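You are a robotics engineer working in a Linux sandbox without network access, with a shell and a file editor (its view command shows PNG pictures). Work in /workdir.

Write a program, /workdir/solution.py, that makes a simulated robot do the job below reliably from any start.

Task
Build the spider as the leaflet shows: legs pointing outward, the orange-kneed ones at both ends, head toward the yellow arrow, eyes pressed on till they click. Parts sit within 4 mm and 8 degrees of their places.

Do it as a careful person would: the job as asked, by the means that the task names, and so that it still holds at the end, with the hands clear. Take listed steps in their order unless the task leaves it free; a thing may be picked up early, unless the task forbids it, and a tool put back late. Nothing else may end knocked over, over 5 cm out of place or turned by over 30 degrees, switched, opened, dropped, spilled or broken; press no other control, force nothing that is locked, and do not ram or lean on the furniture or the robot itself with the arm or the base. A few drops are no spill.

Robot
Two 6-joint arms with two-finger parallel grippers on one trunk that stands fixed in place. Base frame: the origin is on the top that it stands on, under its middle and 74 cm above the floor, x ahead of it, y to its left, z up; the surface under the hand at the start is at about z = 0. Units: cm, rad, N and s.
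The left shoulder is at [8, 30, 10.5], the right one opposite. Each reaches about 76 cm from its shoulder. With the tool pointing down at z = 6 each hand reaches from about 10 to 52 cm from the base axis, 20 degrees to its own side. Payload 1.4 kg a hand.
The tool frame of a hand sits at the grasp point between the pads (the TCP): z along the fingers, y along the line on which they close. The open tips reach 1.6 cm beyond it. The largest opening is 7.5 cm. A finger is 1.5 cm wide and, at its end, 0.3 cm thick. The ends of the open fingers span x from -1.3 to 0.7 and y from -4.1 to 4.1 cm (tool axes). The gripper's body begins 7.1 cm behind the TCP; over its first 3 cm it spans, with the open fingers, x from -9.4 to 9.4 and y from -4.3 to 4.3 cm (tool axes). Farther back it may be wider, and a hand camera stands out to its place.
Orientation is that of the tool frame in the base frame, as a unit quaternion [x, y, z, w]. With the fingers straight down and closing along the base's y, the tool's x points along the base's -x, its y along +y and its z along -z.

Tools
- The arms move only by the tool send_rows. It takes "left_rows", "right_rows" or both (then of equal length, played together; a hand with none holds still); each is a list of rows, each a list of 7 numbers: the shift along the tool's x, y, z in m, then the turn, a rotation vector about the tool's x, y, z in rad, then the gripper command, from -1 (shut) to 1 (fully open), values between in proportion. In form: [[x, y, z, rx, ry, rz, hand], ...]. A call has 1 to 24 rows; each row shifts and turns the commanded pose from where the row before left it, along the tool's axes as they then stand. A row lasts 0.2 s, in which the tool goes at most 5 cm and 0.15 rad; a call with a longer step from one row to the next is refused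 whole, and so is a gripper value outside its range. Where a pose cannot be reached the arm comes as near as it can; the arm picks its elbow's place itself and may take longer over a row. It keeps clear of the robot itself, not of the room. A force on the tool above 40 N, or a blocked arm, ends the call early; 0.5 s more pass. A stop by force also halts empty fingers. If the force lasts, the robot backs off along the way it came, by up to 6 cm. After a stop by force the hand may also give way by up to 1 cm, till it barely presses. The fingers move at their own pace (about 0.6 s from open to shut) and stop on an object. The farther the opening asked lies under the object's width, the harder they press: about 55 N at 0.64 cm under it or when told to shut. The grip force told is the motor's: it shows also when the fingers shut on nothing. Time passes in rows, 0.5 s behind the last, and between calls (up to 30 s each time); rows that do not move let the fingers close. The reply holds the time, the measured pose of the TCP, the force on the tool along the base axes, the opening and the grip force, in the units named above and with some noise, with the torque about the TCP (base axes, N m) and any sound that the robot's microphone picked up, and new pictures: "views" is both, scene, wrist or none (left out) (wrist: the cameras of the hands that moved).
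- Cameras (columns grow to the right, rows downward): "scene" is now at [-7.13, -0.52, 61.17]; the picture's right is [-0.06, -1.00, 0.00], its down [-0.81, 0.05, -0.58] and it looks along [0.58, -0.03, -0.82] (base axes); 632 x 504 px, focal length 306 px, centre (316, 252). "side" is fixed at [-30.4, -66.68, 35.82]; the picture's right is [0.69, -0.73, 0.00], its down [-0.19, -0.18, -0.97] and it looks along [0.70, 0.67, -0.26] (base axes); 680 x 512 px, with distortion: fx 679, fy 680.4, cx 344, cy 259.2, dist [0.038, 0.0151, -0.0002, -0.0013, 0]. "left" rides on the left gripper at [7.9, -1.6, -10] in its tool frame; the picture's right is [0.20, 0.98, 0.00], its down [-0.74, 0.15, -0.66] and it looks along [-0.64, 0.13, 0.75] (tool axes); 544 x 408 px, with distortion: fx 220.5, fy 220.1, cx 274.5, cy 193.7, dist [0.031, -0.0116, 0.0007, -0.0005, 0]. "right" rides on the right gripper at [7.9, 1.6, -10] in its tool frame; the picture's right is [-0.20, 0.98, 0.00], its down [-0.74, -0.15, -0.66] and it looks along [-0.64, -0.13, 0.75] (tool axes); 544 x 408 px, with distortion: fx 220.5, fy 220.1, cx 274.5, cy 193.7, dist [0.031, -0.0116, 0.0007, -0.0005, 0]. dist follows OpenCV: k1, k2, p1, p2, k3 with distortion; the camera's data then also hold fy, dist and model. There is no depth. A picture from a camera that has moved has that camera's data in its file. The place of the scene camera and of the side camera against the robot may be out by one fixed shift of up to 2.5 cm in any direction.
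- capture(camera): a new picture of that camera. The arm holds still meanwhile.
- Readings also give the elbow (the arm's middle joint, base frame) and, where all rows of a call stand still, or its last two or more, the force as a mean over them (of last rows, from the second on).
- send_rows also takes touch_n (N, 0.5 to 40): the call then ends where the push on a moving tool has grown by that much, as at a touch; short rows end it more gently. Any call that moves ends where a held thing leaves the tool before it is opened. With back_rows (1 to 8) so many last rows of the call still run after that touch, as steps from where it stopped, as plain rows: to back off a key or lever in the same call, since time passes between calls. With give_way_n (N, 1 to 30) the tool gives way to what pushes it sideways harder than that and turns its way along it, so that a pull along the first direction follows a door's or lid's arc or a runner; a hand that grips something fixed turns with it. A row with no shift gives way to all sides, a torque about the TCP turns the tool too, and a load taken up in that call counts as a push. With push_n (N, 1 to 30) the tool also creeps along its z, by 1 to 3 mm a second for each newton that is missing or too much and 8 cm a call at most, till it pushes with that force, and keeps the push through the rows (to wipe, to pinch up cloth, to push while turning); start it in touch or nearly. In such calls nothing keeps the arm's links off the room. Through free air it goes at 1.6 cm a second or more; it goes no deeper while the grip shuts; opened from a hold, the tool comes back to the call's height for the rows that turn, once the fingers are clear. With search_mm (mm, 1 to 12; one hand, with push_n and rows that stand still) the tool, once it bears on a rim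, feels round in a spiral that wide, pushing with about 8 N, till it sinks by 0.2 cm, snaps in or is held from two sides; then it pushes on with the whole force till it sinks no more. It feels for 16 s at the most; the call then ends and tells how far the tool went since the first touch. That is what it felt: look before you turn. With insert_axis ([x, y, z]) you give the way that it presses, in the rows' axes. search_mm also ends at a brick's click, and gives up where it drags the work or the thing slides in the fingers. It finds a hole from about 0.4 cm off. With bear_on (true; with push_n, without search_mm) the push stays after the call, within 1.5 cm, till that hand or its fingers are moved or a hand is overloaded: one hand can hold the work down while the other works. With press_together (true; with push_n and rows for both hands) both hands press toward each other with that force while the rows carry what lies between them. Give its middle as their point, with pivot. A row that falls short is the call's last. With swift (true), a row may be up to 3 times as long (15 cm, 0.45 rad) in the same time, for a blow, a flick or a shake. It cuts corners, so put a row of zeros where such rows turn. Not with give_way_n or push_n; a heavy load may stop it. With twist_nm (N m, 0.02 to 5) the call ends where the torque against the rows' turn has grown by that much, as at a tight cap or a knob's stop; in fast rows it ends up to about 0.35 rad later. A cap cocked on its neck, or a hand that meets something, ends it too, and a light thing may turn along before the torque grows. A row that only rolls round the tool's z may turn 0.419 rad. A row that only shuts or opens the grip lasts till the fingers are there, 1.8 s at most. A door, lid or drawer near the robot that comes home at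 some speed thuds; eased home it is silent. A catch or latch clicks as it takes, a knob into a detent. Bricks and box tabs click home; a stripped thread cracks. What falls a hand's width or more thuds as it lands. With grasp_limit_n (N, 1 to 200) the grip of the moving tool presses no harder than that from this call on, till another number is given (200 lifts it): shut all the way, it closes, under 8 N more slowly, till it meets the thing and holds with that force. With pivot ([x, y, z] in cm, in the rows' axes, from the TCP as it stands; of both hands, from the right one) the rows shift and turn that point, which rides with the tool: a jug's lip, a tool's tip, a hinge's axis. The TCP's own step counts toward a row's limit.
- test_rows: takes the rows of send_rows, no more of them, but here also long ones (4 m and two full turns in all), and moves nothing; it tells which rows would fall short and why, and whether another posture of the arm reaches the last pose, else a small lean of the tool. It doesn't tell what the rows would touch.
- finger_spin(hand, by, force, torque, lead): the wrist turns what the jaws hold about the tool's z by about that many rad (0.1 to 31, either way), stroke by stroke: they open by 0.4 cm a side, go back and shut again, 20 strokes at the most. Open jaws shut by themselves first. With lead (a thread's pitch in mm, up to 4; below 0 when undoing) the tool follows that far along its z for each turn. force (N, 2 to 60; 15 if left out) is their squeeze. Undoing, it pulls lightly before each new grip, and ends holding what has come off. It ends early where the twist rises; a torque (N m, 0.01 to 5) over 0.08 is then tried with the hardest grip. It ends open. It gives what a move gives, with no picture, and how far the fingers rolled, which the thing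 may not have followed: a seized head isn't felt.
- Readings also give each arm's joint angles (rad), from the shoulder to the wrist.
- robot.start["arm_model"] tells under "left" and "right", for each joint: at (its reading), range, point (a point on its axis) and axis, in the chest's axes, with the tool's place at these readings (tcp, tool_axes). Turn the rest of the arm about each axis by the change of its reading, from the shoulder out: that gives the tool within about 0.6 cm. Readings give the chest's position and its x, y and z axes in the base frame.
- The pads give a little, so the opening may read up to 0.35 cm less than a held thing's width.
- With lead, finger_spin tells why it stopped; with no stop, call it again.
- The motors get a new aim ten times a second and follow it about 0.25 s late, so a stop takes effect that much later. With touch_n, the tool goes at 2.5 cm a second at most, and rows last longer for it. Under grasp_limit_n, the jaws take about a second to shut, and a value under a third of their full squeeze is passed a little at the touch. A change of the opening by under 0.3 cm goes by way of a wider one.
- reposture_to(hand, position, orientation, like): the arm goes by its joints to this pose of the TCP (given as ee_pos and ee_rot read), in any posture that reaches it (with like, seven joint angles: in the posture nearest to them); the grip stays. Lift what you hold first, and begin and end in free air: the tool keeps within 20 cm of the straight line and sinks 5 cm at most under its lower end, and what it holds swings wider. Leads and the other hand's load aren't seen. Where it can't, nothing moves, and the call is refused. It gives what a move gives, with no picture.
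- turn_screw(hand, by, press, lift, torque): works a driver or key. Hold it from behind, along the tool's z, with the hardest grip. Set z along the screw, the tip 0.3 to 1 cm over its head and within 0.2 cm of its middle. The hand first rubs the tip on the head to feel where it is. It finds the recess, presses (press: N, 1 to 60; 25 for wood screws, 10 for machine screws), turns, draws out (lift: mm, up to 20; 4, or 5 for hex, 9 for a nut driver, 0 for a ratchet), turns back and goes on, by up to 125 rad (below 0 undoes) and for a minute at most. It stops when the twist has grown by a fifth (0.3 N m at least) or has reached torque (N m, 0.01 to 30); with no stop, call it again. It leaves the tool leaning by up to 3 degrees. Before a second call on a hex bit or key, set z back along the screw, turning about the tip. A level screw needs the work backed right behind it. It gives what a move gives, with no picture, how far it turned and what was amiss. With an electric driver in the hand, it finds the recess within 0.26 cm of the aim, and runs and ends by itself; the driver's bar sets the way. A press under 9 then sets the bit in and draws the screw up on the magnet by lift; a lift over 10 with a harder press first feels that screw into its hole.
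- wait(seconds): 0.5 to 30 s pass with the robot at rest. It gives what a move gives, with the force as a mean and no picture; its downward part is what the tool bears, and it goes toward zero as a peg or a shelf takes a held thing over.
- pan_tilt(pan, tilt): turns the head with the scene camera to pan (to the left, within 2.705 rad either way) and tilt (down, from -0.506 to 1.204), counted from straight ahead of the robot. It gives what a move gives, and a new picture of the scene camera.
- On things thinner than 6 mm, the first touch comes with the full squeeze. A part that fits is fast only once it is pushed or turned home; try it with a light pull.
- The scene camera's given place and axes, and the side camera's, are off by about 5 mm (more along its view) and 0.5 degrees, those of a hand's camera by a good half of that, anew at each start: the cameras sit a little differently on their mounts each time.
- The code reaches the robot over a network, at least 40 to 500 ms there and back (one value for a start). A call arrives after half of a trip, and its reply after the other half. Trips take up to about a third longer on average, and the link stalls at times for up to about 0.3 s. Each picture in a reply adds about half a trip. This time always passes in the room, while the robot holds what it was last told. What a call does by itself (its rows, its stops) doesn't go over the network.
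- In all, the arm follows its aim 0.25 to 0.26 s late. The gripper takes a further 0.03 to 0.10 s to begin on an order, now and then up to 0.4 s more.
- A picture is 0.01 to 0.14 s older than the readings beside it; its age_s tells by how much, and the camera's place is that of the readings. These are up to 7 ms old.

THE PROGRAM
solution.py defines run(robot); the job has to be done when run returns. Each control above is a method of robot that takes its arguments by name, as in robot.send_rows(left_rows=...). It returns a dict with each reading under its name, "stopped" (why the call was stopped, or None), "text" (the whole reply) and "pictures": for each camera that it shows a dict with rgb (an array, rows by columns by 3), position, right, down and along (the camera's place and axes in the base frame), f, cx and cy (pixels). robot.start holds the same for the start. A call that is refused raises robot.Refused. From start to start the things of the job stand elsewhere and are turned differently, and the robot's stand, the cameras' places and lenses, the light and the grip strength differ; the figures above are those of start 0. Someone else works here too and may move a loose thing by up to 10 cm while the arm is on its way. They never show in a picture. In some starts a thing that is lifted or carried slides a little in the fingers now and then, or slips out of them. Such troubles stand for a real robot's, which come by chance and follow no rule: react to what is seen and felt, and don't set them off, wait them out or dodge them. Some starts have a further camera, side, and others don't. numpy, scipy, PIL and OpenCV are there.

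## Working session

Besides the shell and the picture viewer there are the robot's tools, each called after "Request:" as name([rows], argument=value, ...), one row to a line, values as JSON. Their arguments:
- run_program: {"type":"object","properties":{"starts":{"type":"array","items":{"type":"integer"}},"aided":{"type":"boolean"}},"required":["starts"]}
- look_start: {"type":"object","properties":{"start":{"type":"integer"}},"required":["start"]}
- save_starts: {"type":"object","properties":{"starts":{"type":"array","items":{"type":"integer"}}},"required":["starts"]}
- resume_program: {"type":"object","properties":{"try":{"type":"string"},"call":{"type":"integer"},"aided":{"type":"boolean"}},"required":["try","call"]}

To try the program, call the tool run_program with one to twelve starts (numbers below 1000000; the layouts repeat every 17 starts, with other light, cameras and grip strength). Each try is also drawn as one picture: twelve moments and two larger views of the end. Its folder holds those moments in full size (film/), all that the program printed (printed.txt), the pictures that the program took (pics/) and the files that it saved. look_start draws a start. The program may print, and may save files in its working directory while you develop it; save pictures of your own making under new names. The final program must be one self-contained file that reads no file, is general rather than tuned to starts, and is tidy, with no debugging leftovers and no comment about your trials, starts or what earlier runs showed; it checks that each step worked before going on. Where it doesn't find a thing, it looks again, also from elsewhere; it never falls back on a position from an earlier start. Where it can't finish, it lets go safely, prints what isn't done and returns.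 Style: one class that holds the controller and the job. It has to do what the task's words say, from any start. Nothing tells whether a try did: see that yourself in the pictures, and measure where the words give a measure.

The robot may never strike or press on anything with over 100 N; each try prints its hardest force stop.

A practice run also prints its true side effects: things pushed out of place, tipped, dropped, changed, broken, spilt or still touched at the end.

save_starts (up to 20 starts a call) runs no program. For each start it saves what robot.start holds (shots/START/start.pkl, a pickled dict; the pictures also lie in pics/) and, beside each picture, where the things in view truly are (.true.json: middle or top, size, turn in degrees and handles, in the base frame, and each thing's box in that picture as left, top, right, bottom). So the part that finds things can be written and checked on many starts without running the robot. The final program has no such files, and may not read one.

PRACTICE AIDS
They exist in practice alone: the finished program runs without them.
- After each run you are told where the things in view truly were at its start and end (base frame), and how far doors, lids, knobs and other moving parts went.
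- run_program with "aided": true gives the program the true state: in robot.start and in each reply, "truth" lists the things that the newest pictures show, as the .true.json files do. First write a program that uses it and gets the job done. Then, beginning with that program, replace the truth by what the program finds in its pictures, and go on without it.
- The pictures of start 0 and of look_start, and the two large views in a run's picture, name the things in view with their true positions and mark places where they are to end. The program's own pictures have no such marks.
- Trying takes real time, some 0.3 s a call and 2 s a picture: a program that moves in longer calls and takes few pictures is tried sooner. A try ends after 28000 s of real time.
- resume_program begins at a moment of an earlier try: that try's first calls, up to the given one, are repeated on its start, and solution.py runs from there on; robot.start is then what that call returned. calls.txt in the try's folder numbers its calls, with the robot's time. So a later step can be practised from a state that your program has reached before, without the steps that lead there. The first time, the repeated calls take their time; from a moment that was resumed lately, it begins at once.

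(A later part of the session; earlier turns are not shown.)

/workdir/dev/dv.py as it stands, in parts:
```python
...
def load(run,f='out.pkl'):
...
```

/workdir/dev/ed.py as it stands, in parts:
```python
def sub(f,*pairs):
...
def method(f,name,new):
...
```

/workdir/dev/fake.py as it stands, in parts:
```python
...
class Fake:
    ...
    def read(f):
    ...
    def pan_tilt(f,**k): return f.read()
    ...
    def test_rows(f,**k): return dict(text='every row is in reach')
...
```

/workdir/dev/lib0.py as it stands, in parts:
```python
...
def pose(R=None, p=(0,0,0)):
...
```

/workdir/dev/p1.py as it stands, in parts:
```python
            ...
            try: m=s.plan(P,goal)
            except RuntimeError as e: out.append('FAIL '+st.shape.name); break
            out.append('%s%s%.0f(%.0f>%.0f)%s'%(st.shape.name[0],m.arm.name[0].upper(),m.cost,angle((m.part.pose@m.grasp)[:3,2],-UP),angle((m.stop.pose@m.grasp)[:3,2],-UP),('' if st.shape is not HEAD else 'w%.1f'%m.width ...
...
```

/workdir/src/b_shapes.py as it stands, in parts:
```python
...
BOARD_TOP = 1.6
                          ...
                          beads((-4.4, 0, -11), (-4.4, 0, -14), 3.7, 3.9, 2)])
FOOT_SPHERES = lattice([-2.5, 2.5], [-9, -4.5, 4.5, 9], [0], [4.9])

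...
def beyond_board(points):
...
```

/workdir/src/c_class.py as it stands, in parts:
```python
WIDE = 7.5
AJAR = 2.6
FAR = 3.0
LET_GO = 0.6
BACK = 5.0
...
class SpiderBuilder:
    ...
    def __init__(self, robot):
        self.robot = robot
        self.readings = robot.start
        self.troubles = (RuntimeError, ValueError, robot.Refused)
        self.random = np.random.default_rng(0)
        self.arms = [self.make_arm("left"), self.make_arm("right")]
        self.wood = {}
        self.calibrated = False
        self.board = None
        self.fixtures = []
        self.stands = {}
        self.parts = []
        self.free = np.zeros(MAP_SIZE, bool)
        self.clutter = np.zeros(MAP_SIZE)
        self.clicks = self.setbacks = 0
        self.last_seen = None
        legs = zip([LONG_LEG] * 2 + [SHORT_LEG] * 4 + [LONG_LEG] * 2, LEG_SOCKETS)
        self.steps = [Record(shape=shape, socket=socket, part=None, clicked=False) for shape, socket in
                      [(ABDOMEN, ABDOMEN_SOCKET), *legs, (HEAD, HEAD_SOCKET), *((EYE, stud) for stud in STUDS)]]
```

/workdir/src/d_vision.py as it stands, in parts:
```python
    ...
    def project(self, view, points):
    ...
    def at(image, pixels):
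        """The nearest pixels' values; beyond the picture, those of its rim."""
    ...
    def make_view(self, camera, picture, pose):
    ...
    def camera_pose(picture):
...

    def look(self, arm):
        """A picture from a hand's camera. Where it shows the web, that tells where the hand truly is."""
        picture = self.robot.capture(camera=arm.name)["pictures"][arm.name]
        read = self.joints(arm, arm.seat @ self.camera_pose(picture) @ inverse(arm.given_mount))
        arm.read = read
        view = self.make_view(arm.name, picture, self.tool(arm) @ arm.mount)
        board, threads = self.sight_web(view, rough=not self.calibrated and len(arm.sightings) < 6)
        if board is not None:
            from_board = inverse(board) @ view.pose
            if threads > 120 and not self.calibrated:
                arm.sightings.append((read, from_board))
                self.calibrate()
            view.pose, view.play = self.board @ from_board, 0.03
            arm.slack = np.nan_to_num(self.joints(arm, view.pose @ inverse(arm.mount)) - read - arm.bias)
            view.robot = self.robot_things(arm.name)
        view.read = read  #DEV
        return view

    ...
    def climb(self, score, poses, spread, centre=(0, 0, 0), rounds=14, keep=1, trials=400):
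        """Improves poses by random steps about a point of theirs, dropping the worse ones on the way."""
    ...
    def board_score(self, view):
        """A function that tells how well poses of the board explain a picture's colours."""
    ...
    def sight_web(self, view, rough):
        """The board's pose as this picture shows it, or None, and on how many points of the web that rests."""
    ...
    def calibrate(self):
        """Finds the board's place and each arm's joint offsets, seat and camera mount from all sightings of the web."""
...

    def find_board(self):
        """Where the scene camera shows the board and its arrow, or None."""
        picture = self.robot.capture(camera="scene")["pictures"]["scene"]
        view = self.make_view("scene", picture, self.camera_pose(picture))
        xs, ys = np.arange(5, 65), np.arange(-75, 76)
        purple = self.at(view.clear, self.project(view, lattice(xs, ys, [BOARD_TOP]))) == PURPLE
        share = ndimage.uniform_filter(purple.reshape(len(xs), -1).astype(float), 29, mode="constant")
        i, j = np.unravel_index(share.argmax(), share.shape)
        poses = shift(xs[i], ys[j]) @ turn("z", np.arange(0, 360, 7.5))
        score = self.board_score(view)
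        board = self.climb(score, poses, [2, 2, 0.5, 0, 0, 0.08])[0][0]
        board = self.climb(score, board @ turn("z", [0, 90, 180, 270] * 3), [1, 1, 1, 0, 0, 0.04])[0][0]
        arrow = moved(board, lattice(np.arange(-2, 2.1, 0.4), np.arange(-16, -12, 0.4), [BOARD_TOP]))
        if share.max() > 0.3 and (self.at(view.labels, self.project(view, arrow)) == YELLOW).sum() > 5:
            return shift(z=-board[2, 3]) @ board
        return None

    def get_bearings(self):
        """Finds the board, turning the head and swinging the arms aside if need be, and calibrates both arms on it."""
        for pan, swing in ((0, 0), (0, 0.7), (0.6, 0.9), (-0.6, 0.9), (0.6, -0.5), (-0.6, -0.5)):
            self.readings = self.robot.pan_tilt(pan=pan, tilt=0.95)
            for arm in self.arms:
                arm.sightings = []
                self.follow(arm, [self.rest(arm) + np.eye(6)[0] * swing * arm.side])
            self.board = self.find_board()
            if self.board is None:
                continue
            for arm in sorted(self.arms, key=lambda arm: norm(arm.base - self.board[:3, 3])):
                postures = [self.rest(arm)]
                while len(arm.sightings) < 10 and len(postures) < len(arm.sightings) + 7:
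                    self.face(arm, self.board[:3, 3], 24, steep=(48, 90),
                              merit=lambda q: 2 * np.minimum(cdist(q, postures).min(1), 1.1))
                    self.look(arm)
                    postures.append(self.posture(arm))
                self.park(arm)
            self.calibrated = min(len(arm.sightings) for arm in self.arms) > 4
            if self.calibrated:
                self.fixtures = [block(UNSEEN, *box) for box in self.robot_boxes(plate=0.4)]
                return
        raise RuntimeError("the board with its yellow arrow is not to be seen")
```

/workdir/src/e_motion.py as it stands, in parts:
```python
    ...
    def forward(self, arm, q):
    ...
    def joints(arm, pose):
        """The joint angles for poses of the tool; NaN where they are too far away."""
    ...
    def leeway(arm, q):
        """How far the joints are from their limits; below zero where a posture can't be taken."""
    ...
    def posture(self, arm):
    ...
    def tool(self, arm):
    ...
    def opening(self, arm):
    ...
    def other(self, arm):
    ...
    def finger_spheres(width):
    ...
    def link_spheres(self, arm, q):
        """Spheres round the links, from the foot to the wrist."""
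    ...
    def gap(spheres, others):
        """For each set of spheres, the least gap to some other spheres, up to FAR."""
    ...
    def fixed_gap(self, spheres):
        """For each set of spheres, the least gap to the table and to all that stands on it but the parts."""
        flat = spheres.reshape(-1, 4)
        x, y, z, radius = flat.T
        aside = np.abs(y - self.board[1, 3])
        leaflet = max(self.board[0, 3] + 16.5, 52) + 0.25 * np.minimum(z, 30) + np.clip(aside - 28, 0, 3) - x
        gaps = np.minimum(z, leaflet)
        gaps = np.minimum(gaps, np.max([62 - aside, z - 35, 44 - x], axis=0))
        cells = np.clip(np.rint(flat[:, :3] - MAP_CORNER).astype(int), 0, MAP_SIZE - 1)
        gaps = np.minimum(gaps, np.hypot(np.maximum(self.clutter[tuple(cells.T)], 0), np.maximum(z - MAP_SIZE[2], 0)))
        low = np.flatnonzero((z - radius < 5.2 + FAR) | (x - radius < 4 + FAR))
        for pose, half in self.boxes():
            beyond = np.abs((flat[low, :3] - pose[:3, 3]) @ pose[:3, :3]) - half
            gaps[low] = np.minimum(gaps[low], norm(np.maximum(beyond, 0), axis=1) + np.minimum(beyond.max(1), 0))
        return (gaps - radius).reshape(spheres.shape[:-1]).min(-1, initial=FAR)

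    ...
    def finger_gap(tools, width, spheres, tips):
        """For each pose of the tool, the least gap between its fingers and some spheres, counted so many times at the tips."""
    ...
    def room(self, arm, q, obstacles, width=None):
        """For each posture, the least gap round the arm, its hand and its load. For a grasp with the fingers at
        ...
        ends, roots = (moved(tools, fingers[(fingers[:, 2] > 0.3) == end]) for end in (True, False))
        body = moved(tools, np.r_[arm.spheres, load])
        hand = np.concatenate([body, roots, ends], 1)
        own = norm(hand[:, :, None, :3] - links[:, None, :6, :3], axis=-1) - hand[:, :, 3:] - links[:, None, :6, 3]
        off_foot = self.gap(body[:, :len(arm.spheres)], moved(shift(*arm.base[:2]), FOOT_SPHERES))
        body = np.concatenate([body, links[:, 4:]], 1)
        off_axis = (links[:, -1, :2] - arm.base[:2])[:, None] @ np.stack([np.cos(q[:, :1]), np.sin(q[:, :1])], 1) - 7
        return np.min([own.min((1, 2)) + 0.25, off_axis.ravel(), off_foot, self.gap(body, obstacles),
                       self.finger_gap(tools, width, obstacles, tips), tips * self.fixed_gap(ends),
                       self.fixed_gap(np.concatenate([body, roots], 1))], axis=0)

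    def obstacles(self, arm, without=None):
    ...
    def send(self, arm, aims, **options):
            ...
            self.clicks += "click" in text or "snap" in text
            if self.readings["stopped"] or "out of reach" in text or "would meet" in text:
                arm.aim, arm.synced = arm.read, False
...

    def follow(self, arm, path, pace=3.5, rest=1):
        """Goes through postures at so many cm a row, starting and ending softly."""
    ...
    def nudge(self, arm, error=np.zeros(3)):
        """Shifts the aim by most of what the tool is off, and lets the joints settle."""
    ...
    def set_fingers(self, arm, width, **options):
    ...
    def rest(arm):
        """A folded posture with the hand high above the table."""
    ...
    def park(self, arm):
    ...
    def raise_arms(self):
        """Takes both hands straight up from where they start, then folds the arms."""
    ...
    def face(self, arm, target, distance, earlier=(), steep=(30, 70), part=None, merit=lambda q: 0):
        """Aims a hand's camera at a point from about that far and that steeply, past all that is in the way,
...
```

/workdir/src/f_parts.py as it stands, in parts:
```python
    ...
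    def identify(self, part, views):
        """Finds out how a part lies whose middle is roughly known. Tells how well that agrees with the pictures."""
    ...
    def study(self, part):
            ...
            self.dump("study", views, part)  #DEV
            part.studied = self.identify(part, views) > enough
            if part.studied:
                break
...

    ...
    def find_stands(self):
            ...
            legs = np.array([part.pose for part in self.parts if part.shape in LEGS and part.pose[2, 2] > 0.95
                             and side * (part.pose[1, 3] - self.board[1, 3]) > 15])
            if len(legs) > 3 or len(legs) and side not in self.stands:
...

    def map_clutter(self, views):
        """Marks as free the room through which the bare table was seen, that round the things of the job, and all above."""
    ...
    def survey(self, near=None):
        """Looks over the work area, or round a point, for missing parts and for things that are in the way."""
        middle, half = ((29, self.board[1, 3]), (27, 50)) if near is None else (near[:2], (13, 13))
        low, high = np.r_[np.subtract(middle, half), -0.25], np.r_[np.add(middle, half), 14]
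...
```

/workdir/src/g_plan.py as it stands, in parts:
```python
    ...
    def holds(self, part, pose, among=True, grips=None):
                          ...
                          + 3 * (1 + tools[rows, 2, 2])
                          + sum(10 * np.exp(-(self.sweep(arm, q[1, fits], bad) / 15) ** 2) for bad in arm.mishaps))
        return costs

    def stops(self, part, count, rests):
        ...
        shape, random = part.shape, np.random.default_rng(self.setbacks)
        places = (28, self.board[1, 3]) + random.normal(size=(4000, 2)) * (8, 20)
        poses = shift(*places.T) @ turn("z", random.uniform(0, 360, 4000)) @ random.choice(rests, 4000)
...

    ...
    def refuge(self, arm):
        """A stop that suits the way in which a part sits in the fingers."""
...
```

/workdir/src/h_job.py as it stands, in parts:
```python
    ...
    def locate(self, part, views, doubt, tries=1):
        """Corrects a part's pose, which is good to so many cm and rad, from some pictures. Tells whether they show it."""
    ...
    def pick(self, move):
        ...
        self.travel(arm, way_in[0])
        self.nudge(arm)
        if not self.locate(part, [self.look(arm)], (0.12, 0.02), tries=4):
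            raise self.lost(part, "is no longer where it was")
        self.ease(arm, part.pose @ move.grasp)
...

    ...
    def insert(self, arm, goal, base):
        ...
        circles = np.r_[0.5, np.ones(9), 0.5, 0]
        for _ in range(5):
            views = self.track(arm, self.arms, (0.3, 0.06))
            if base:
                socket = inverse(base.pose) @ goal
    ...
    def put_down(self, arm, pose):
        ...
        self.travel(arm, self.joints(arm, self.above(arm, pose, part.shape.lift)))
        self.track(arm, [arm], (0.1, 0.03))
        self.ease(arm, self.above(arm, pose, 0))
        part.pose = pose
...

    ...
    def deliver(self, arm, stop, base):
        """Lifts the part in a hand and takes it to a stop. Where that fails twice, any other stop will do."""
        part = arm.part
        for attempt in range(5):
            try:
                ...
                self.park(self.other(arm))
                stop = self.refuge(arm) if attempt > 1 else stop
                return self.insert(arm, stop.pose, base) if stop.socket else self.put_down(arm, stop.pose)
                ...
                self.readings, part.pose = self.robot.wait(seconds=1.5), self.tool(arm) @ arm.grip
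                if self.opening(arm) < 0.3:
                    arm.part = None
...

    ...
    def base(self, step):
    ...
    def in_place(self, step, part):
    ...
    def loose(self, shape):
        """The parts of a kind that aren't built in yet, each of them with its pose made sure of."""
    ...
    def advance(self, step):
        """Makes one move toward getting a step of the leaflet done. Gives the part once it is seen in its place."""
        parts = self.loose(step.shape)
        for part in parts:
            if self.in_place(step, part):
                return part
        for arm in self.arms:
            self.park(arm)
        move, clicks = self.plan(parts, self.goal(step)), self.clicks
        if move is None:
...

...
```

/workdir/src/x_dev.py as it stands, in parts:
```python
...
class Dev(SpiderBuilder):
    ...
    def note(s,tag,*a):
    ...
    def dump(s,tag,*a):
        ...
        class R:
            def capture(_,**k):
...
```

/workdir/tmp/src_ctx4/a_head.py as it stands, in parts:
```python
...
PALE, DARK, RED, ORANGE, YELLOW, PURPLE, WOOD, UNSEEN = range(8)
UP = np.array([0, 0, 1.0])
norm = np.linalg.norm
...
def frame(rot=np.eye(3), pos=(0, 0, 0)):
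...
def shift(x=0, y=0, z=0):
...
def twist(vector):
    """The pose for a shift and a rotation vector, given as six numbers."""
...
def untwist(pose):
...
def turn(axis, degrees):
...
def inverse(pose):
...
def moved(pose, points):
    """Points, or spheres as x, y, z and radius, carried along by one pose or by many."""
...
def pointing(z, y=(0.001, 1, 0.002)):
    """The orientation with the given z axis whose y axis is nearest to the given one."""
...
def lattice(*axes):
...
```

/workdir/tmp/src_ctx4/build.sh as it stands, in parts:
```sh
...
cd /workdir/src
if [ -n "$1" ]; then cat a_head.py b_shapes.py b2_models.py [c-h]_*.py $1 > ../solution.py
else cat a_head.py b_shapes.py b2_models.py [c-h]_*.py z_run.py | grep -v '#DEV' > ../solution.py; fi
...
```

```bash
cd /workdir/dev; cat > e1.py <<'E'
from ed import *
sub('c_class.py',
'''        self.calibrated = False
        self.board = None
''','''        self.calibrated = self.adrift = False
        self.board = self.overview = None
        self.strayed = np.zeros(3)
''')
sub('d_vision.py',
'''        board, threads = self.sight_web(view, rough=not self.calibrated and len(arm.sightings) < 6)
        if board is not None:
            from_board = inverse(board) @ view.pose
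            if threads > 120 and not self.calibrated:
                arm.sightings.append((read, from_board))
                self.calibrate()
''','''        board, threads = self.sight_web(view, rough=self.adrift or not self.calibrated and len(arm.sightings) < 6)
        if threads > 120 and self.adrift:
            self.move_board(frame(pointing(UP, board[:3, 1]), [*board[:2, 3], 0]))
            self.adrift = False
        if board is not None and not self.adrift:
            from_board = inverse(board) @ view.pose
            if threads > 120 and not self.calibrated:
                arm.sightings.append((read, from_board))
                self.calibrate()
''',
'''    def look(self, arm):
''','''    def look_down(self):
        picture = self.robot.capture(camera="scene")["pictures"]["scene"]
        return self.make_view("scene", picture, self.camera_pose(picture))

    def look(self, arm):
''')
method('d_vision.py','find_board','''
    def find_board(self):
        """Looks for the board and its arrow with the scene camera."""
        view = self.overview = self.look_down()
        xs, ys = np.arange(5, 65), np.arange(-75, 76)
        purple = self.at(view.clear, self.project(view, lattice(xs, ys, [BOARD_TOP]))) == PURPLE
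        share = ndimage.uniform_filter(purple.reshape(len(xs), -1).astype(float), 29, mode="constant")
        i, j = np.unravel_index(share.argmax(), share.shape)
        poses = shift(xs[i], ys[j]) @ turn("z", np.arange(0, 360, 7.5))
        score = self.board_score(view)
        board = self.climb(score, poses, [2, 2, 0.5, 0, 0, 0.08])[0][0]
        board = self.climb(score, board @ turn("z", [0, 90, 180, 270] * 3), [1, 1, 1, 0, 0, 0.04])[0][0]
        arrow = moved(board, lattice(np.arange(-2, 2.1, 0.4), np.arange(-16, -12, 0.4), [BOARD_TOP]))
        if share.max() < 0.3 or (self.at(view.labels, self.project(view, arrow)) == YELLOW).sum() < 6:
            raise RuntimeError("the board with its yellow arrow is not to be seen")
        self.board = shift(z=-board[2, 3]) @ board

    def site(self):
        """Where the board stood at first. The work is laid out round that point."""
        return self.board[:3, 3] - self.strayed

    def move_board(self, pose):
        """Takes note that the board stands elsewhere, with all that is on it."""
        for part in self.parts:
            relative = inverse(self.board) @ part.pose
            if beyond_board(relative[:3, 3]) < 0:
                part.pose = pose @ relative
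            part.studied &= beyond_board((inverse(pose) @ part.pose)[:3, 3]) > 0
        self.strayed += (pose - self.board)[:3, 3]
        self.board = pose
        if self.free.any():
            self.map_clutter([])

    def check_board(self):
        """Raises if the scene camera shows that the board has been moved, and notes roughly where to."""
        before, now = self.overview, self.look_down()
        swapped = np.isin(before.clear, (PURPLE, WOOD)) & (before.clear + now.clear == PURPLE + WOOD)
        self.overview = now
        self.note("board", cv2.erode(swapped.astype(np.uint8), np.ones((3, 3))).sum())  #DEV
        if cv2.erode(swapped.astype(np.uint8), np.ones((3, 3))).sum() > 300:
            old, new = (self.climb(self.board_score(view), np.tile(self.board, (12, 1, 1)), [6, 6, 0, 0, 0, 0.15], rounds=30)[0][0]
                        for view in (before, now))
            self.move_board(new @ inverse(old) @ self.board)
            self.adrift = self.calibrated
            raise RuntimeError("the board has been moved")
        now.clear = np.where(now.clear == UNSEEN, before.clear, now.clear)

    def face_board(self, arm, postures):
        """Looks at the web from a posture that is unlike some others."""
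        self.face(arm, self.board[:3, 3], 24, steep=(48, 90), merit=lambda q: 2 * np.minimum(cdist(q, postures).min(1), 1.1))
        self.check_board()
        self.look(arm)
''')
t=open('/workdir/src/d_vision.py').read()
t=t[:t.index('    def get_bearings')]+'''    def get_bearings(self):
        """Finds the board, turning the head and swinging the arms aside if need be, and calibrates both arms on it."""
        for pan, swing in ((0, 0), (0, 0.7), (0.6, 0.9), (-0.6, 0.9), (0.6, -0.5), (-0.6, -0.5)) * 2:
            try:
                self.readings = self.robot.pan_tilt(pan=pan, tilt=0.95)
                for arm in self.arms:
                    arm.sightings = []
                    if self.board is not None:
                        self.park(arm)
                    self.follow(arm, [self.rest(arm) + np.eye(6)[0] * swing * arm.side])
                self.find_board()
                for arm in sorted(self.arms, key=lambda arm: norm(arm.base - self.board[:3, 3])):
                    postures = [self.rest(arm)]
                    while len(arm.sightings) < 10 and len(postures) < len(arm.sightings) + 7:
                        self.face_board(arm, postures)
                        postures.append(self.posture(arm))
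                    self.park(arm)
                self.calibrated = min(len(arm.sightings) for arm in self.arms) > 4
            except self.troubles as trouble:
                print(trouble)
            if self.calibrated:
                return
        raise RuntimeError("the arms can't be calibrated on the web")

'''
open('/workdir/src/d_vision.py','w').write(t)
sub('e_motion.py',
'''        aside = np.abs(y - self.board[1, 3])
        leaflet = max(self.board[0, 3] + 16.5, 52)''','''        aside = np.abs(y - self.site()[1])
        leaflet = max(self.site()[0] + 16.5, 52)''')
sub('f_parts.py',
"side * (part.pose[1, 3] - self.board[1, 3]) > 15])","side * (part.pose[1, 3] - self.site()[1]) > 15\n                             and all(step.part is not part for step in self.steps)])",
"((29, self.board[1, 3]), (27, 50))","((29, self.site()[1]), (27, 50))",
'''            part.studied = self.identify(part, views) > enough
''','''            self.identify(part, views)  # This finds the middle from which the next search starts.
            part.studied = self.identify(part, views) > enough
''')
sub('g_plan.py',"(28, self.board[1, 3])","(28, self.site()[1])")
sub('h_job.py',
'''        self.nudge(arm)
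        if not self.locate(part, [self.look(arm)], (0.12, 0.02), tries=4):''','''        self.nudge(arm)
        self.check_board()
        if not self.locate(part, [self.look(arm)], (0.12, 0.02), tries=4):''',
'''        for _ in range(5):
            views = self.track(arm, self.arms, (0.3, 0.06))
''','''        for _ in range(4):
            self.check_board()
            views = [self.look(watcher) for watcher in self.arms]
            if not self.track(arm, views, (0.3, 0.06)):
                raise RuntimeError(f"the {part.shape.name} is not to be made out in the fingers")
''',
'''        self.track(arm, [arm], (0.1, 0.03))
''','''        self.check_board()
        self.track(arm, [self.look(arm)], (0.1, 0.03))
''',
'''        """Lifts the part in a hand and takes it to a stop. Where that fails twice, any other stop will do."""
        part = arm.part
''','''        """Lifts the part in a hand and takes it to a stop. Where that fails twice, or the board has been
        moved meanwhile, any other stop will do."""
        part, board = arm.part, self.board
''',
"self.refuge(arm) if attempt > 1 else stop","self.refuge(arm) if attempt > 1 or self.board is not board else stop",
'''        parts = self.loose(step.shape)
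        for part in parts:
            if self.in_place(step, part):
                return part
        for arm in self.arms:
            self.park(arm)
''','''        self.check_board()
        if self.adrift:
            arm = self.arms[self.setbacks % 2]
            self.park(self.other(arm))
            return self.face_board(arm, [self.posture(arm)])
        parts = self.loose(step.shape)
        for part in parts:
            if self.in_place(step, part):
                return part
        for arm in self.arms:
            self.park(arm)
''')
method('h_job.py','track','''
    def track(self, arm, views, doubt):
        """Finds out from some pictures how a part sits in the fingers. Tells whether they show it."""
        part = arm.part
        if self.opening(arm) < EMPTY:
            raise RuntimeError(f"the {arm.name} hand is empty")
        part.pose = self.tool(arm) @ arm.grip
        shown = self.locate(part, views, doubt, tries=25)
        arm.grip = inverse(self.tool(arm)) @ part.pose
        return shown
''')
sub('h_job.py',"if self.opening(arm) < 0.3:","if self.opening(arm) < EMPTY:")
sub('c_class.py',"AJAR = 2.6\n","AJAR = 2.6\nEMPTY = 0.3\n")
E
python e1.py; cd ../src; tail -c 200 d_vision.py; head -3 e_motion.py
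cat x_dev.py x_res0.py - > x_t.py <<'E'
def run(robot):
    s=Dev(robot); s.raise_arms(); rng=np.random.default_rng(1); s.board=shift(75,0); s.strayed=np.array([40.,0,0]); s.clutter+=9; out=[]
    for arm,w in zip(s.arms,(5.4,2.2)):
        N=150000; P=rng.uniform((4,2,1),(22,52,9),(N,3))*(1,arm.side,1)
        T=frame(pos=P)@twist(rng.normal(size=(N,6))*(0,0,0,.45,.45,0))@turn('y',180)@turn('z',rng.uniform(0,360,N)); q=s.joints(arm,T); ok=s.leeway(arm,q)>-.02; q,T=q[ok][:12000],T[ok][:12000]
        m=np.min; got=[]; np.min=lambda a,**k:(got.append(np.array(a)),m(a,**k))[1]
        s.room(arm,q,s.obstacles(arm),w); np.min=m; R=got[-1].T
        fg=s.gap(moved(T,s.finger_spheres(w)),moved(shift(*arm.base[:2]),FOOT_SPHERES))
        good=R.min(1)>-.6
        ok=np.r_[np.flatnonzero(good&(R[:,0]<1.2))[:110],np.flatnonzero(good&(fg<1)&(R[:,0]>1.2))[:90],np.flatnonzero(good&(R[:,2]<1.5))[:40]]
        s.set_fingers(arm,w)
        for i in ok:
            Q=np.linspace(arm.aim,q[i],7); Q[:-1]=np.linspace(arm.aim,np.nan_to_num(s.joints(arm,shift(3,0,4)@T[i])-q[i])+q[i],6); F=s.forward(arm,Q); st=untwist(inverse(F[:-1])@F[1:])*np.repeat([.01,1],3)
            r=robot.test_rows(**{arm.name+'_rows':np.c_[st,np.full(6,2*w/7.5-1)].tolist()}); out.append((arm.name,w,R[i],fg[i],q[i],T[i],r['text']))
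    s.robot=s.troubles=None; s.readings={k:v for k,v in s.readings.items() if k!='pictures'}
    pickle.dump((s.__dict__,out),open('out.pkl','wb'))
E
./build.sh x_t.py
```

```text
          except self.troubles as trouble:
                print(trouble)
            if self.calibrated:
                return
        raise RuntimeError("the arms can't be calibrated on the web")

    # -------------------------------------------------------------------------- kinematics

    def make_arm(self, name):
```

Request:
run_program(starts=[37], aided=true)

```text
start 37: the program ran to its end; ended at 137 s after 490 calls; force stops 0; side effects: none; picture: runs/026_start37/film.png
truly, at the start (base frame, cm): web board middle [33.8, -0.5, 2.6], turned -93.0 degrees; long spider leg middle [42.9, -31.4, 6.1], turned -6.0 degrees; long spider leg middle [43.4, -27.2, 6.1], turned -6.0 degrees; short spider leg middle [41.2, -35.4, 5.5], turned -6.0 degrees; short spider leg middle [42.5, -22.9, 5.5], turned -6.0 degrees; short spider leg middle [37.7, 22.1, 5.5], turned 2.0 degrees; short spider leg middle [37.3, 30.5, 5.5], turned 2.0 degrees; long spider leg middle [38.9, 26.3, 6.1], turned 2.0 degrees; long spider leg middle [38.5, 34.7, 6.1], turned 2.0 degrees; spider abdomen middle [29.1, -31.2, 4.8], turned 16.0 degrees; spider head middle [12.4, 33.4, 2.0], turned -121.0 degrees; spider eye middle [23.8, 22.0, 2.2], turned -115.0 degrees; spider eye middle [27.1, 16.2, 0.8], turned 114.0 degrees; parts stand middle [36.6, -28.6, 2.4], turned -96.0 degrees; parts stand middle [32.2, 28.1, 2.4], turned -88.0 degrees; yellow plug middle [34.9, -46.0, 0.7], turned 176.0 degrees
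truly, at the end (base frame, cm): web board middle [33.8, -0.5, 2.6], turned -93.0 degrees; long spider leg middle [42.9, -31.4, 6.1], turned -6.0 degrees; long spider leg middle [43.4, -27.2, 6.1], turned -6.0 degrees; short spider leg middle [41.2, -35.4, 5.5], turned -6.0 degrees; short spider leg middle [42.5, -22.9, 5.5], turned -6.0 degrees; short spider leg middle [37.7, 22.1, 5.5], turned 2.0 degrees; short spider leg middle [37.3, 30.5, 5.5], turned 2.0 degrees; long spider leg middle [38.9, 26.3, 6.1], turned 2.0 degrees; long spider leg middle [38.5, 34.7, 6.1], turned 2.0 degrees; spider abdomen middle [29.1, -31.2, 4.8], turned 16.0 degrees; spider head middle [12.4, 33.4, 2.0], turned -121.0 degrees; spider eye middle [23.8, 22.0, 2.2], turned -115.0 degrees; spider eye middle [27.1, 16.2, 0.8], turned 114.0 degrees; parts stand middle [32.2, 28.1, 2.4], turned -88.0 degrees; parts stand middle [36.6, -28.6, 2.4], turned -96.0 degrees; yellow plug middle [34.9, -46.0, 0.7], turned 176.0 degrees
```

```bash
cd /workdir/dev; cat > z2.py <<'E'
from dv import *
import collections,re
s,out=load('026_start37')
print(collections.Counter(re.sub(r'[-\d.]+','#',o[-1])[:150] for o in out).most_common(6))
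bad=np.array(['would meet' in o[-1] for o in out]); R=np.array([o[2] for o in out]); fg=np.array([o[3] for o in out])
print(len(out),bad.sum())
for o,b in zip(out,bad):
    if b and o[2].min()>-.1: print(o[0][0],o[2],'%.2f'%o[3],np.degrees(o[4]).round(),o[5][:3,3].round(1),re.findall(r'short by ([\d.]+) cm',o[-1])[-1])
ok=R.min(1)>-.1
print('fg ok',np.sort(fg[ok&~bad])[:30]); print('own ok',np.sort(R[ok&~bad,0])[:30])
E
python z2.py | cut -c1-220 | head -70
```

```text
[('every row is in reach', 310), ("left hand would fall short: row # (row #: the arm would meet the robot's body; short by # cm and # rad; no clear posture reaches the last pose from he", 57), ("right hand would fall sho
480 110
l [0.38 8.61 3.   3.   3.   1.29 1.78] -2.13 [ 87. -18. 128.  84.  -4. -90.] [ 9.9 41.4  3.4] 2.8
l [ 0.38 12.5   3.    3.    3.    7.41  2.92] 0.06 [-72.  -2. 121.  89.  -7.  34.] [13.  23.2  5.6] 1.0
l [0.03 4.82 3.   3.   3.   9.   3.  ] 0.77 [-77. -39. 127.  82.   9.  61.] [10.  17.9  7.3] 0.4
l [-0.04  6.55  3.    3.    3.    4.94  2.79] -1.04 [ -85.  -28.  127.   89.  -19. -109.] [ 8.5 17.8  5.2] 3.0
l [0.04 5.45 1.59 3.   3.   5.12 0.78] -1.56 [-137.  -29.  141.   69.  -35.   35.] [ 7.4 15.5  4.6] 3.3
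l [0.64 4.66 2.9  3.   3.   4.91 1.56] -0.91 [-57. -42. 139.  64.  20. -19.] [ 6.9 15.7  4.3] 0.4
l [0.54 3.65 2.61 3.   3.   3.43 1.42] -0.82 [ 81. -45. 140.  67. -18. -81.] [ 7.4 45.2  3.4] 1.5
l [0.84 6.47 2.46 3.   3.   7.82 2.4 ] -0.04 [127. -27. 136.  74.  24. -75.] [ 7.7 45.6  5. ] 1.1
l [ 0.64 13.38  1.33  3.    3.    0.2   0.02] -2.83 [ 97.  10. 123.  85.   5. -26.] [ 8.5 37.5  3.1] 4.8
l [ 1.19 12.25  3.    3.    3.    2.01  1.4 ] -0.82 [115.  -1. 122.  93.  27. 100.] [ 4.8 41.2  3.3] 3.6
l [0.08 3.58 0.93 3.   3.   9.   3.  ] 1.30 [112. -52. 156.  34.  58. -12.] [14.7 47.3  6.3] 0.7
l [ 1.03 14.05  3.    3.    3.    8.53  3.  ] 0.34 [ 52.  -3. 116.  88.  -6. -12.] [12.3 39.2  6.1] 0.5
l [0.   2.72 1.1  3.   3.   9.   1.94] -0.77 [ 34. -39. 144.  75. -46.  65.] [ 4.4 46.6  8.4] 1.1
l [0.6  6.35 3.   3.   3.   9.   3.  ] 1.83 [ 78. -29. 122.  96.  25.  49.] [11.6 36.8  8.9] 0.6
l [ 1.7  11.97  3.    3.    3.    7.72  0.8 ] -0.18 [-107.   -6.  122.   87.  -12.   57.] [ 9.7 17.7  5.6] 1.8
l [ 1.51 13.32  2.65  3.    3.    0.87  0.78] -1.56 [113.   7. 122.  89.   6. -72.] [ 7.8 40.9  3.2] 3.1
l [ 3.64 13.18  3.    3.    3.    5.44  2.89] -0.59 [ 95.  -5. 117.  90.  12.  99.] [ 4.1 44.2  4.3] 2.8
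l [3.02 9.28 3.   3.   3.   1.58 1.81] -0.60 [-86. -22. 132.  67.  -5. -67.] [ 4.4 14.2  2.2] 0.6
l [ 2.32 15.07  2.91  3.    3.    2.37  0.86] -1.87 [ 92.  12. 118.  88.  20. -12.] [12.2 39.4  4.8] 1.7
l [ 1.23 11.16  3.    3.    3.    2.21  1.92] -1.23 [ 67. -14. 125.  77. -10. -26.] [ 9.7 41.2  3.6] 3.2
l [2.6  7.03 2.66 3.   3.   1.65 1.74] 0.01 [111. -32. 138.  60.  11. -55.] [ 6.7 46.8  2.9] 0.3
l [ 2.05 12.62  3.    3.    3.    5.78  2.59] -0.67 [ 96.  -5. 121.  85.  11. -54.] [11.3 42.   5. ] 1.1
l [ 2.56 15.71  3.    3.    3.    3.46  1.78] -1.24 [ 70.  10. 116.  90.   0.  36.] [ 7.2 40.4  4.4] 2.7
l [2.6  8.91 1.71 3.   3.   1.88 1.02] -0.83 [-102.  -15.  133.   75.  -45. -100.] [11.6 15.2  2.2] 0.9
l [ 1.79  8.62  0.54  3.    3.    5.89 -0.  ] -2.37 [-39. -10. 137.  69.  36. -49.] [ 5.7 14.2  4. ] 1.9
l [1.72 9.59 0.41 3.   3.   8.42 1.14] -0.63 [-134.   -5.  133.   75.  -39.   87.] [ 7.4 11.4  5.3] 1.5
l [1.27 9.72 3.   3.   3.   2.4  1.44] -1.63 [119. -14. 130.  76.  23. -34.] [ 8.7 43.3  4.8] 2.3
l [ 2.25 11.68  3.    3.    3.    9.    3.  ] 0.39 [ 84. -11. 118.  92.  21.  91.] [ 9.4 42.7  5.8] 0.9
l [2.14 3.96 2.11 3.   3.   1.48 1.63] -0.55 [-60. -46. 144.  59.   2. -81.] [ 9.9 13.1  3.1] 0.5
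l [ 0.64 13.38  1.33  3.    3.    0.2   0.02] -2.83 [ 97.  10. 123.  85.   5. -26.] [ 8.5 37.5  3.1] 4.8
l [0.08 3.58 0.93 3.   3.   9.   3.  ] 1.30 [112. -52. 156.  34.  58. -12.] [14.7 47.3  6.3] 0.7
l [0.   2.72 1.1  3.   3.   9.   1.94] -0.77 [ 34. -39. 144.  75. -46.  65.] [ 4.4 46.6  8.4] 1.1
l [ 1.79  8.62  0.54  3.    3.    5.89 -0.  ] -2.37 [-39. -10. 137.  69.  36. -49.] [ 5.7 14.2  4. ] 1.9
l [1.72 9.59 0.41 3.   3.   8.42 1.14] -0.63 [-134.   -5.  133.   75.  -39.   87.] [ 7.4 11.4  5.3] 1.5
l [ 1.   10.01  0.76  3.    3.    5.74  0.39] -1.99 [ 83.  -7. 132.  76.  26. -38.] [16.9 37.8  3.8] 0.6
l [3.28 6.93 1.04 3.   3.   3.74 1.11] -1.20 [-88. -28. 140.  60. -22.  83.] [16.9 15.1  3.3] 2.3
r [-0.06 10.    2.28  3.    3.    0.89  0.25] -1.91 [ 76.  -8. 129.  82.   4. -46.] [ 12.2 -23.6   2.8] 2.6
r [-0.09  7.48  3.    3.    3.    9.    3.  ] 3.00 [-43. -27. 123.  89. -27. -44.] [ 16.6 -33.3   8.2] 2.0
r [0.71 9.04 3.   3.   3.   1.08 1.43] -2.10 [ 84. -19. 127.  83. -11. -56.] [  7.5 -19.8   4.1] 3.8
r [ 0.51 10.59  2.82  3.    3.    2.7   1.61] -1.47 [ 62.  -7. 126.  88.  17.  41.] [ 11.2 -24.8   4.5] 1.4
r [0.26 8.56 2.18 3.   3.   4.   1.67] -1.22 [-109.  -22.  134.   68.  -24.   11.] [  9.4 -43.2   3.3] 0.7
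r [0.36 6.92 3.   3.   3.   3.76 2.57] -1.25 [ 70. -26. 129.  86.   5.  77.] [  6.9 -19.3   4.7] 3.5
r [0.28 5.37 3.   3.   3.   4.86 2.09] -0.53 [-98. -38. 134.  72.  -2.  37.] [  7.2 -42.7   4.4] 0.9
r [0.29 3.16 1.53 3.   3.   0.7  1.1 ] -1.27 [ 72. -45. 144.  66.  -6.  75.] [  4.5 -15.7   2.1] 2.9
r [1.45 3.55 0.7  3.   3.   0.15 0.96] -0.38 [102. -44. 144.  63.  29.  87.] [  6.9 -14.4   1.8] 2.4
r [ 1.48 10.56  3.    3.    3.    0.63  0.84] -2.05 [ 42.  -4. 127.  88. -37. -98.] [  8.9 -18.5   2.9] 3.1
r [1.45 5.35 1.85 3.   3.   0.26 1.18] -0.23 [-97. -38. 141.  62. -16. -62.] [  5.2 -45.    1.8] 1.1
r [ 1.71 13.58  0.23  3.    3.    9.    0.82] -1.41 [127.  17. 122.  92.  34. -21.] [  9.6 -17.3   7.1] 2.5
r [ 3.38 11.87  3.    3.    3.    8.94  1.22] 0.65 [106. -10. 119.  90.   2. -67.] [  7.2 -17.4   6.2] 1.1
r [ 4.41 13.64  3.    3.    3.    6.56  0.71] -0.25 [ 85.  -4. 116.  91.  -9. -77.] [  8.7 -17.1   5.1] 0.6
r [ 3.21 15.48  3.    3.    3.    5.72  2.97] -0.68 [ 50.   6. 115.  91. -17. -45.] [ 11.6 -20.4   4.7] 1.0
r [ 3.57 11.96  3.    3.    3.    4.24  2.4 ] -1.01 [ 77. -10. 122.  83.   8.  68.] [  7.2 -16.8   3.9] 0.5
r [ 3.26 11.96  1.94  3.    3.    1.51  0.66] -1.78 [-125.    1.  127.   78.  -16.   63.] [  6.7 -43.5   2.4] 3.8
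r [1.45 3.55 0.7  3.   3.   0.15 0.96] -0.38 [102. -44. 144.  63.  29.  87.] [  6.9 -14.4   1.8] 2.4
r [ 1.71 13.58  0.23  3.    3.    9.    0.82] -1.41 [127.  17. 122.  92.  34. -21.] [  9.6 -17.3   7.1] 2.5
r [ 0.15 12.33  1.44  3.    3.    5.57  0.79] 2.37 [102.  -2. 136.  45.  57. -17.] [ 17.  -12.    3.8] 1.1
fg ok [-2.44 -2.1  -2.1  -1.94 -1.94 -1.88 -1.77 -1.73 -1.68 -1.66 -1.66 -1.65 -1.62 -1.56 -1.5  -1.49 -1.49 -1.33 -1.29 -1.26 -1.23 -1.23 -1.21 -1.21 -1.17 -1.16 -1.16 -1.16
 -1.07 -1.02]
own ok [-0.09 -0.09 -0.07 -0.06 -0.05 -0.04 -0.03 -0.02 -0.01  0.    0.01  0.02  0.02  0.04  0.04  0.05  0.05  0.13  0.14  0.15  0.15  0.15  0.17  0.17  0.19  0.19  0.21  0.23
  0.24  0.24]
```

```bash
cd /workdir/dev; cat > z3.py <<'E'
from dv import *
import re
s,out=load('026_start37')
last=lambda t:re.search(r"row 6: the arm would meet[^;]*; short by ([\d.]+) cm",t)
print([o[-1][:420] for o in out if 'would meet' in o[-1] and not last(o[-1])][:2])
out=[o for o in out if last(o[-1]) or 'every row' in o[-1]]
bad=np.array([bool(last(o[-1])) for o in out]); dep=np.array([float(last(o[-1])[1]) if last(o[-1]) else 0 for o in out])
A={a.name:a for a in s.arms}; R=np.array([o[2] for o in out]); W=np.array([o[1] for o in out])
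T=np.array([shift(*-A[o[0]].base[:2])@o[5] for o in out]); L=np.array([s.link_spheres(A[o[0]],o[4])-(*A[o[0]].base[:2],0,0) for o in out])
print(len(out),bad.sum())
def model(p):
    H=np.array([[p[0],p[1],p[2],p[3]],[p[0],-p[1],p[2],p[3]],[p[4],p[5],p[6],p[7]],[p[4],-p[5],p[6],p[7]]]); h=moved(T,H)
    F=lattice([p[8]],[-p[9],p[9],0],[p[10]],[4.9])
    g=(norm(h[:,:,None,:3]-F[:,:3],axis=-1)-h[:,:,3:]-F[:,3]).min((1,2))
    return np.minimum(g,R[:,0]-p[11])
def res(p):
    g=model(p); return np.r_[np.where(bad,np.maximum(g+.3,0)+.25*np.abs(g+dep),np.maximum(.3-g,0)),.02*p]
rng=np.random.default_rng(0); best=[]
for k in range(30):
    p=np.array([-1,2,-1,1,-5,2,-5,2,0,8,0,0])+rng.normal(size=12)*np.r_[np.ones(11)*1.5,.1]
    r=least_squares(res,p,loss='soft_l1',f_scale=.3,max_nfev=60); g=model(r.x); best.append((r.cost,(bad&(g>0)).sum(),(~bad&(g<0)).sum(),r.x))
for b in sorted(best,key=lambda b:b[0])[:5]: print(*b)
g=model(sorted(best,key=lambda b:b[0])[0][3]); print(np.sort(g[bad])[-16:],np.sort(g[~bad])[:16])
E
python z3.py
```

```text
["left hand would fall short: row 5, 6 (row 5: the arm would meet the robot's body; short by 1.3 cm and 0.122 rad; no clear posture reaches the last pose from here)", "left hand would fall short: row 5, 6 (row 5: the arm would meet the robot's body; short by 2.5 cm and 0.401 rad; no clear posture reaches the last pose from here; it does with the tool turned by [-0.314, -0.332, -0.279] rad about the base axes)"]
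408 98
13.435126384056591 22 30 [-1.07  1.48 -3.38  2.18 -7.73  3.68 -7.06  1.06  0.2   7.56  3.98 -0.32]
13.438952783951848 22 29 [-1.09  1.45 -3.45  2.25 -7.99  3.58 -7.57  1.45  0.17  7.51  4.04 -0.32]
13.439610279113559 22 29 [-1.08  1.49 -3.5   2.35 -7.82  3.51 -7.85  1.67  0.07  7.35  4.13 -0.32]
13.443301478703962 22 29 [-1.07  1.55 -3.48  2.16 -7.77  3.38 -7.73  1.63  0.13  7.48  4.19 -0.32]
13.446167267092568 22 30 [-1.09  1.55 -3.67  2.02 -8.05  4.07 -7.59  0.95  0.15  7.56  4.53 -0.31]
[0.36 0.37 0.37 0.4  0.4  0.41 0.47 0.56 0.61 0.89 0.93 0.93 1.05 1.07 1.35 2.83] [-0.95 -0.93 -0.69 -0.53 -0.48 -0.42 -0.4  -0.38 -0.36 -0.26 -0.25 -0.22 -0.2  -0.19 -0.19 -0.18]
```

```bash
cd /workdir/dev; cat > z4.py <<'E'
src=open('z3.py').read(); exec(src[:src.index('def model')].replace('print([o','#'))
for name,mk in (('all',lambda o:np.r_[s.finger_spheres(o[1]),A[o[0]].spheres]),('roots',lambda o:np.r_[s.finger_spheres(o[1])[s.finger_spheres(o[1])[:,2]<.3],A[o[0]].spheres]),('body',lambda o:A[o[0]].spheres),('one',lambda o:np.array([[-1,0,-3.5,3.]])),('fix',lambda o:np.r_[[[-1,0,-3.5,3.]],A[o[0]].spheres])):
    h=np.array([moved(t,mk(o)) for t,o in zip(T,out)])
    def model(p):
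        F=lattice([0],[-p[0],p[0],0],[p[1]],[p[2]])
        return np.minimum((norm(h[:,:,None,:3]-F[:,:3],axis=-1)-h[:,:,3:]-F[:,3]).min((1,2)),R[:,0]+.2)
    def res(p):
        g=model(p); return np.r_[np.where(bad,np.maximum(g+.3,0)+.25*np.abs(g+dep),np.maximum(.3-g,0)),.02*p]
    r=min((least_squares(res,p,loss='soft_l1',f_scale=.3,max_nfev=60) for p in ([7,4,4],[9,0,5],[5,5,7])),key=lambda r:r.cost); g=model(r.x); print(name,r.cost,(bad&(g>0)).sum(),(~bad&(g<0)).sum(),r.x,np.sort(g[~bad])[:6])
E
python z4.py
```

```text
408 98
all 11.418273301423357 18 44 [7.67 1.85 4.48] [-0.78 -0.7  -0.62 -0.61 -0.61 -0.47]
roots 13.46189991485148 17 42 [7.36 1.89 4.76] [-1.02 -0.89 -0.88 -0.88 -0.86 -0.66]
body 30.35302930402252 43 53 [13.12 12.   -0.28] [-1.52 -1.51 -1.27 -1.21 -1.15 -0.86]
one 19.907547315272044 29 42 [7.91 3.44 5.16] [-1.99 -0.96 -0.96 -0.84 -0.84 -0.64]
fix 20.766308227637563 29 50 [8.75 1.89 4.95] [-1.66 -1.58 -1.46 -1.34 -1.21 -1.21]
```

```bash
cd /workdir/dev; cat > e2.py <<'E'
from ed import *
sub('b_shapes.py',"FOOT_SPHERES = lattice([-2.5, 2.5], [-9, -4.5, 4.5, 9], [0], [4.9])","FOOT_SPHERES = lattice([0], [-7.7, 0, 7.7], [1.85], [4.3])")
sub('e_motion.py',
'''        body = moved(tools, np.r_[arm.spheres, load])
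        hand = np.concatenate([body, roots, ends], 1)
''','''        shell, load = moved(tools, arm.spheres), moved(tools, load)
        hand = np.concatenate([load, shell, roots, ends], 1)
''',
'''        off_foot = self.gap(body[:, :len(arm.spheres)], moved(shift(*arm.base[:2]), FOOT_SPHERES))
        body = np.concatenate([body, links[:, 4:]], 1)
''','''        off_foot = self.gap(hand[:, load.shape[1]:], moved(shift(*arm.base[:2]), FOOT_SPHERES))
        body = np.concatenate([load, links[:, 4:]], 1)
''',
'''off_foot, self.gap(body, obstacles),
                       self.finger_gap(tools, width, obstacles, tips), tips * self.fixed_gap(ends),
                       self.fixed_gap(np.concatenate([body, roots], 1))], axis=0)''',
'''off_foot, tips * self.fixed_gap(ends),
                       self.gap(np.concatenate([body, shell], 1), obstacles), self.finger_gap(tools, width, obstacles, tips),
                       self.fixed_gap(np.concatenate([body, shell + (0, 0, 0, 0.7), roots], 1))], axis=0)''')
sub('g_plan.py',"sum(10 * np.exp(","sum(20 * np.exp(")
E
python e2.py; ../src/build.sh x_dev.py; sed -i "s/except RuntimeError as e: out.append('FAIL '+st.shape.name); break/except RuntimeError as e: m=None\n            if m is None: out.append('FAIL '+st.shape.name); break/" p1.py; export OMP_NUM_THREADS=1 OPENBLAS_NUM_THREADS=1; (timeout 570 python p1.py 0 1 2 3 4 5 6 7 8 > ../tmp/o1 2>&1 &  timeout 570 python p1.py 9 10 11 12 13 14 15 16 > ../tmp/o2 2>&1; wait); cat ../tmp/o1 ../tmp/o2
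```

```text
0 aR5(17>17) lL1(30>30) lR1(30>30) sL2(30>30) sR2(30>30) sL3(32>32) sR3(32>32) lL5(18>18) lR4(18>18) hL13(22>22)w3.8 eL3(30>30) eL8(15>15) 4s
1 aR24(0>0).. aR1(30>30) lL1(30>30) lR1(30>30) sL2(30>30) sR2(30>30) sL4(32>32) sR3(32>32) lL5(18>18) lR5(18>18) hL36(7>7)w4.7.. hL13(26>22)w3.8 eL3(30>30) eL13(7>7) 17s
2 aR15(15>15).. aL2(33>33) lL1(30>30) lR1(30>30) sL2(30>30) sR2(30>30) sL3(32>32) sR4(32>32) lL6(18>18) lR4(18>18) hL16(22>22)w3.8 eL2(30>30) eR6(23>23) 10s
3 aR17(15>15) lL1(30>30) lR1(30>30) sL2(30>30) sR2(30>30) sL3(32>32) sR3(32>32) lL4(18>18) lR4(32>32) hL64(28>28)w1.1.. hL32(32>52)w3.8.. hL13(22>22)w3.8 eL3(30>30) eL45(32>32).. eL32(40>36).. eR6(20>37) 105s
4 aR18(15>15).. aL4(30>30) lL1(30>30) lR1(30>30) sL2(30>30) sR2(30>30) sL3(32>32) sR4(30>30) lL4(18>18) lR4(18>18) hL13(22>22)w3.8 eL7(30>30) eL25(0>0).. eR3(30>30) 19s
5 aR1(30>30) lL1(30>30) lR1(30>30) sL2(30>30) sR2(30>30) sL3(32>32) sR3(32>32) lL5(18>18) lR4(18>18) hL13(22>22)w3.8 eL2(30>30) eL7(15>15) 4s
6 aR2(21>21) lL1(30>30) lR1(30>30) sL2(30>30) sR2(30>30) sL4(46>46) sR3(32>32) lL4(18>18) lR5(18>18) hL31(8>8)w4.8.. hL13(22>22)w3.8 eL2(30>30) eL6(15>15) 14s
7 aR4(21>21) lL1(30>30) lR1(30>30) sL2(30>30) sR2(30>30) sL3(32>32) sR4(32>32) lL4(18>18) lR4(18>18) hL31(37>27)w4.8.. hL11(25>60)w4.8 eL4(30>30) eL54(8>8).. eR39(45>20).. eR31(42>60) 137s
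8 aR17(0>0).. aL1(27>27) lL1(30>30) lR1(30>30) sL2(30>30) sR2(30>30) sL3(32>32) sR3(32>32) lL4(18>18) lR5(18>18) hL14(38>38)w4.8 eL3(30>30) eL40(8>8).. eL6(15>15) 17s
9 aL4(15>15) lL2(30>30) lL1(30>30) sL3(32>32) sL3(30>30) sL16(0>0) sL18(30>30) lL21(26>26).. lL2(30>30) lL24(46>46).. lL6(11>11) hL43(23>23)w4.8.. hR28(30>35)w4.8.. hL14(25>60)w4.8 eL5(38>38) eL18(30>30) 102s
10 aL19(52>52).. aR1(30>30) lL1(30>30) lR1(30>30) sL2(30>30) sR2(30>30) sL3(32>32) sR4(32>32) lL5(18>18) lR5(18>18) hL42(8>8)w4.8.. hR27(37>27)w4.8.. hR13(25>60)w4.8 eL6(45>45) eR7(23>23) 111s
11 aR1(17>17) lR4(32>32) lL4(18>18) sR3(30>30) sL3(30>30) sR3(30>30) sL3(30>30) lR3(30>30) lL3(30>30) hL14(23>23)w3.8 eL7(15>15) eL4(30>30) 3s
12 aR67(8>8).. aR49(31>31).. aL29(31>31).. aL8(27>49) lL1(30>30) lR1(30>30) sL2(30>30) sR2(30>30) sL4(30>30) sR4(32>32) lL5(18>18) lR5(18>18) hL18(22>22)w3.8 eL2(30>30) eL18(22>22) 55s
13 aR1(30>30) lL1(30>30) lR1(30>30) sL2(30>30) sR2(30>30) sL3(32>32) sR4(30>30) lL4(18>18) lR4(18>18) hL19(38>38)w4.8 eL2(30>30) eL6(15>15) 4s
14 aR5(15>15) lR4(32>32) lL5(18>18) sR3(30>30) sL4(30>30) sR3(30>30) sL3(30>30) lR4(30>30) lL3(30>30) hL88(30>35)w4.8.. hR49(33>9)w4.8.. hR37(48>15)w4.7.. hR14(22>22)w3.8 eL11(38>38) eL10(30>30) 99s
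15 aR16(15>15).. aL2(33>33) lL1(30>30) lR1(30>30) sL2(30>30) sR2(30>30) sL3(32>32) sR5(32>32) lL5(18>18) lR5(18>18) hL13(22>22)w3.8 eL3(30>30) eL41(32>67) 16s
16 aR7(21>21) lL1(30>30) lR1(30>30) sL2(30>30) sR2(30>30) sL4(30>30) sR5(32>32) lL5(32>32) lR4(18>18) hL27(0>13)w4.8.. hL13(26>22)w3.8 eL3(30>30) eL40(2>2).. eL34(32>67) 52s
```

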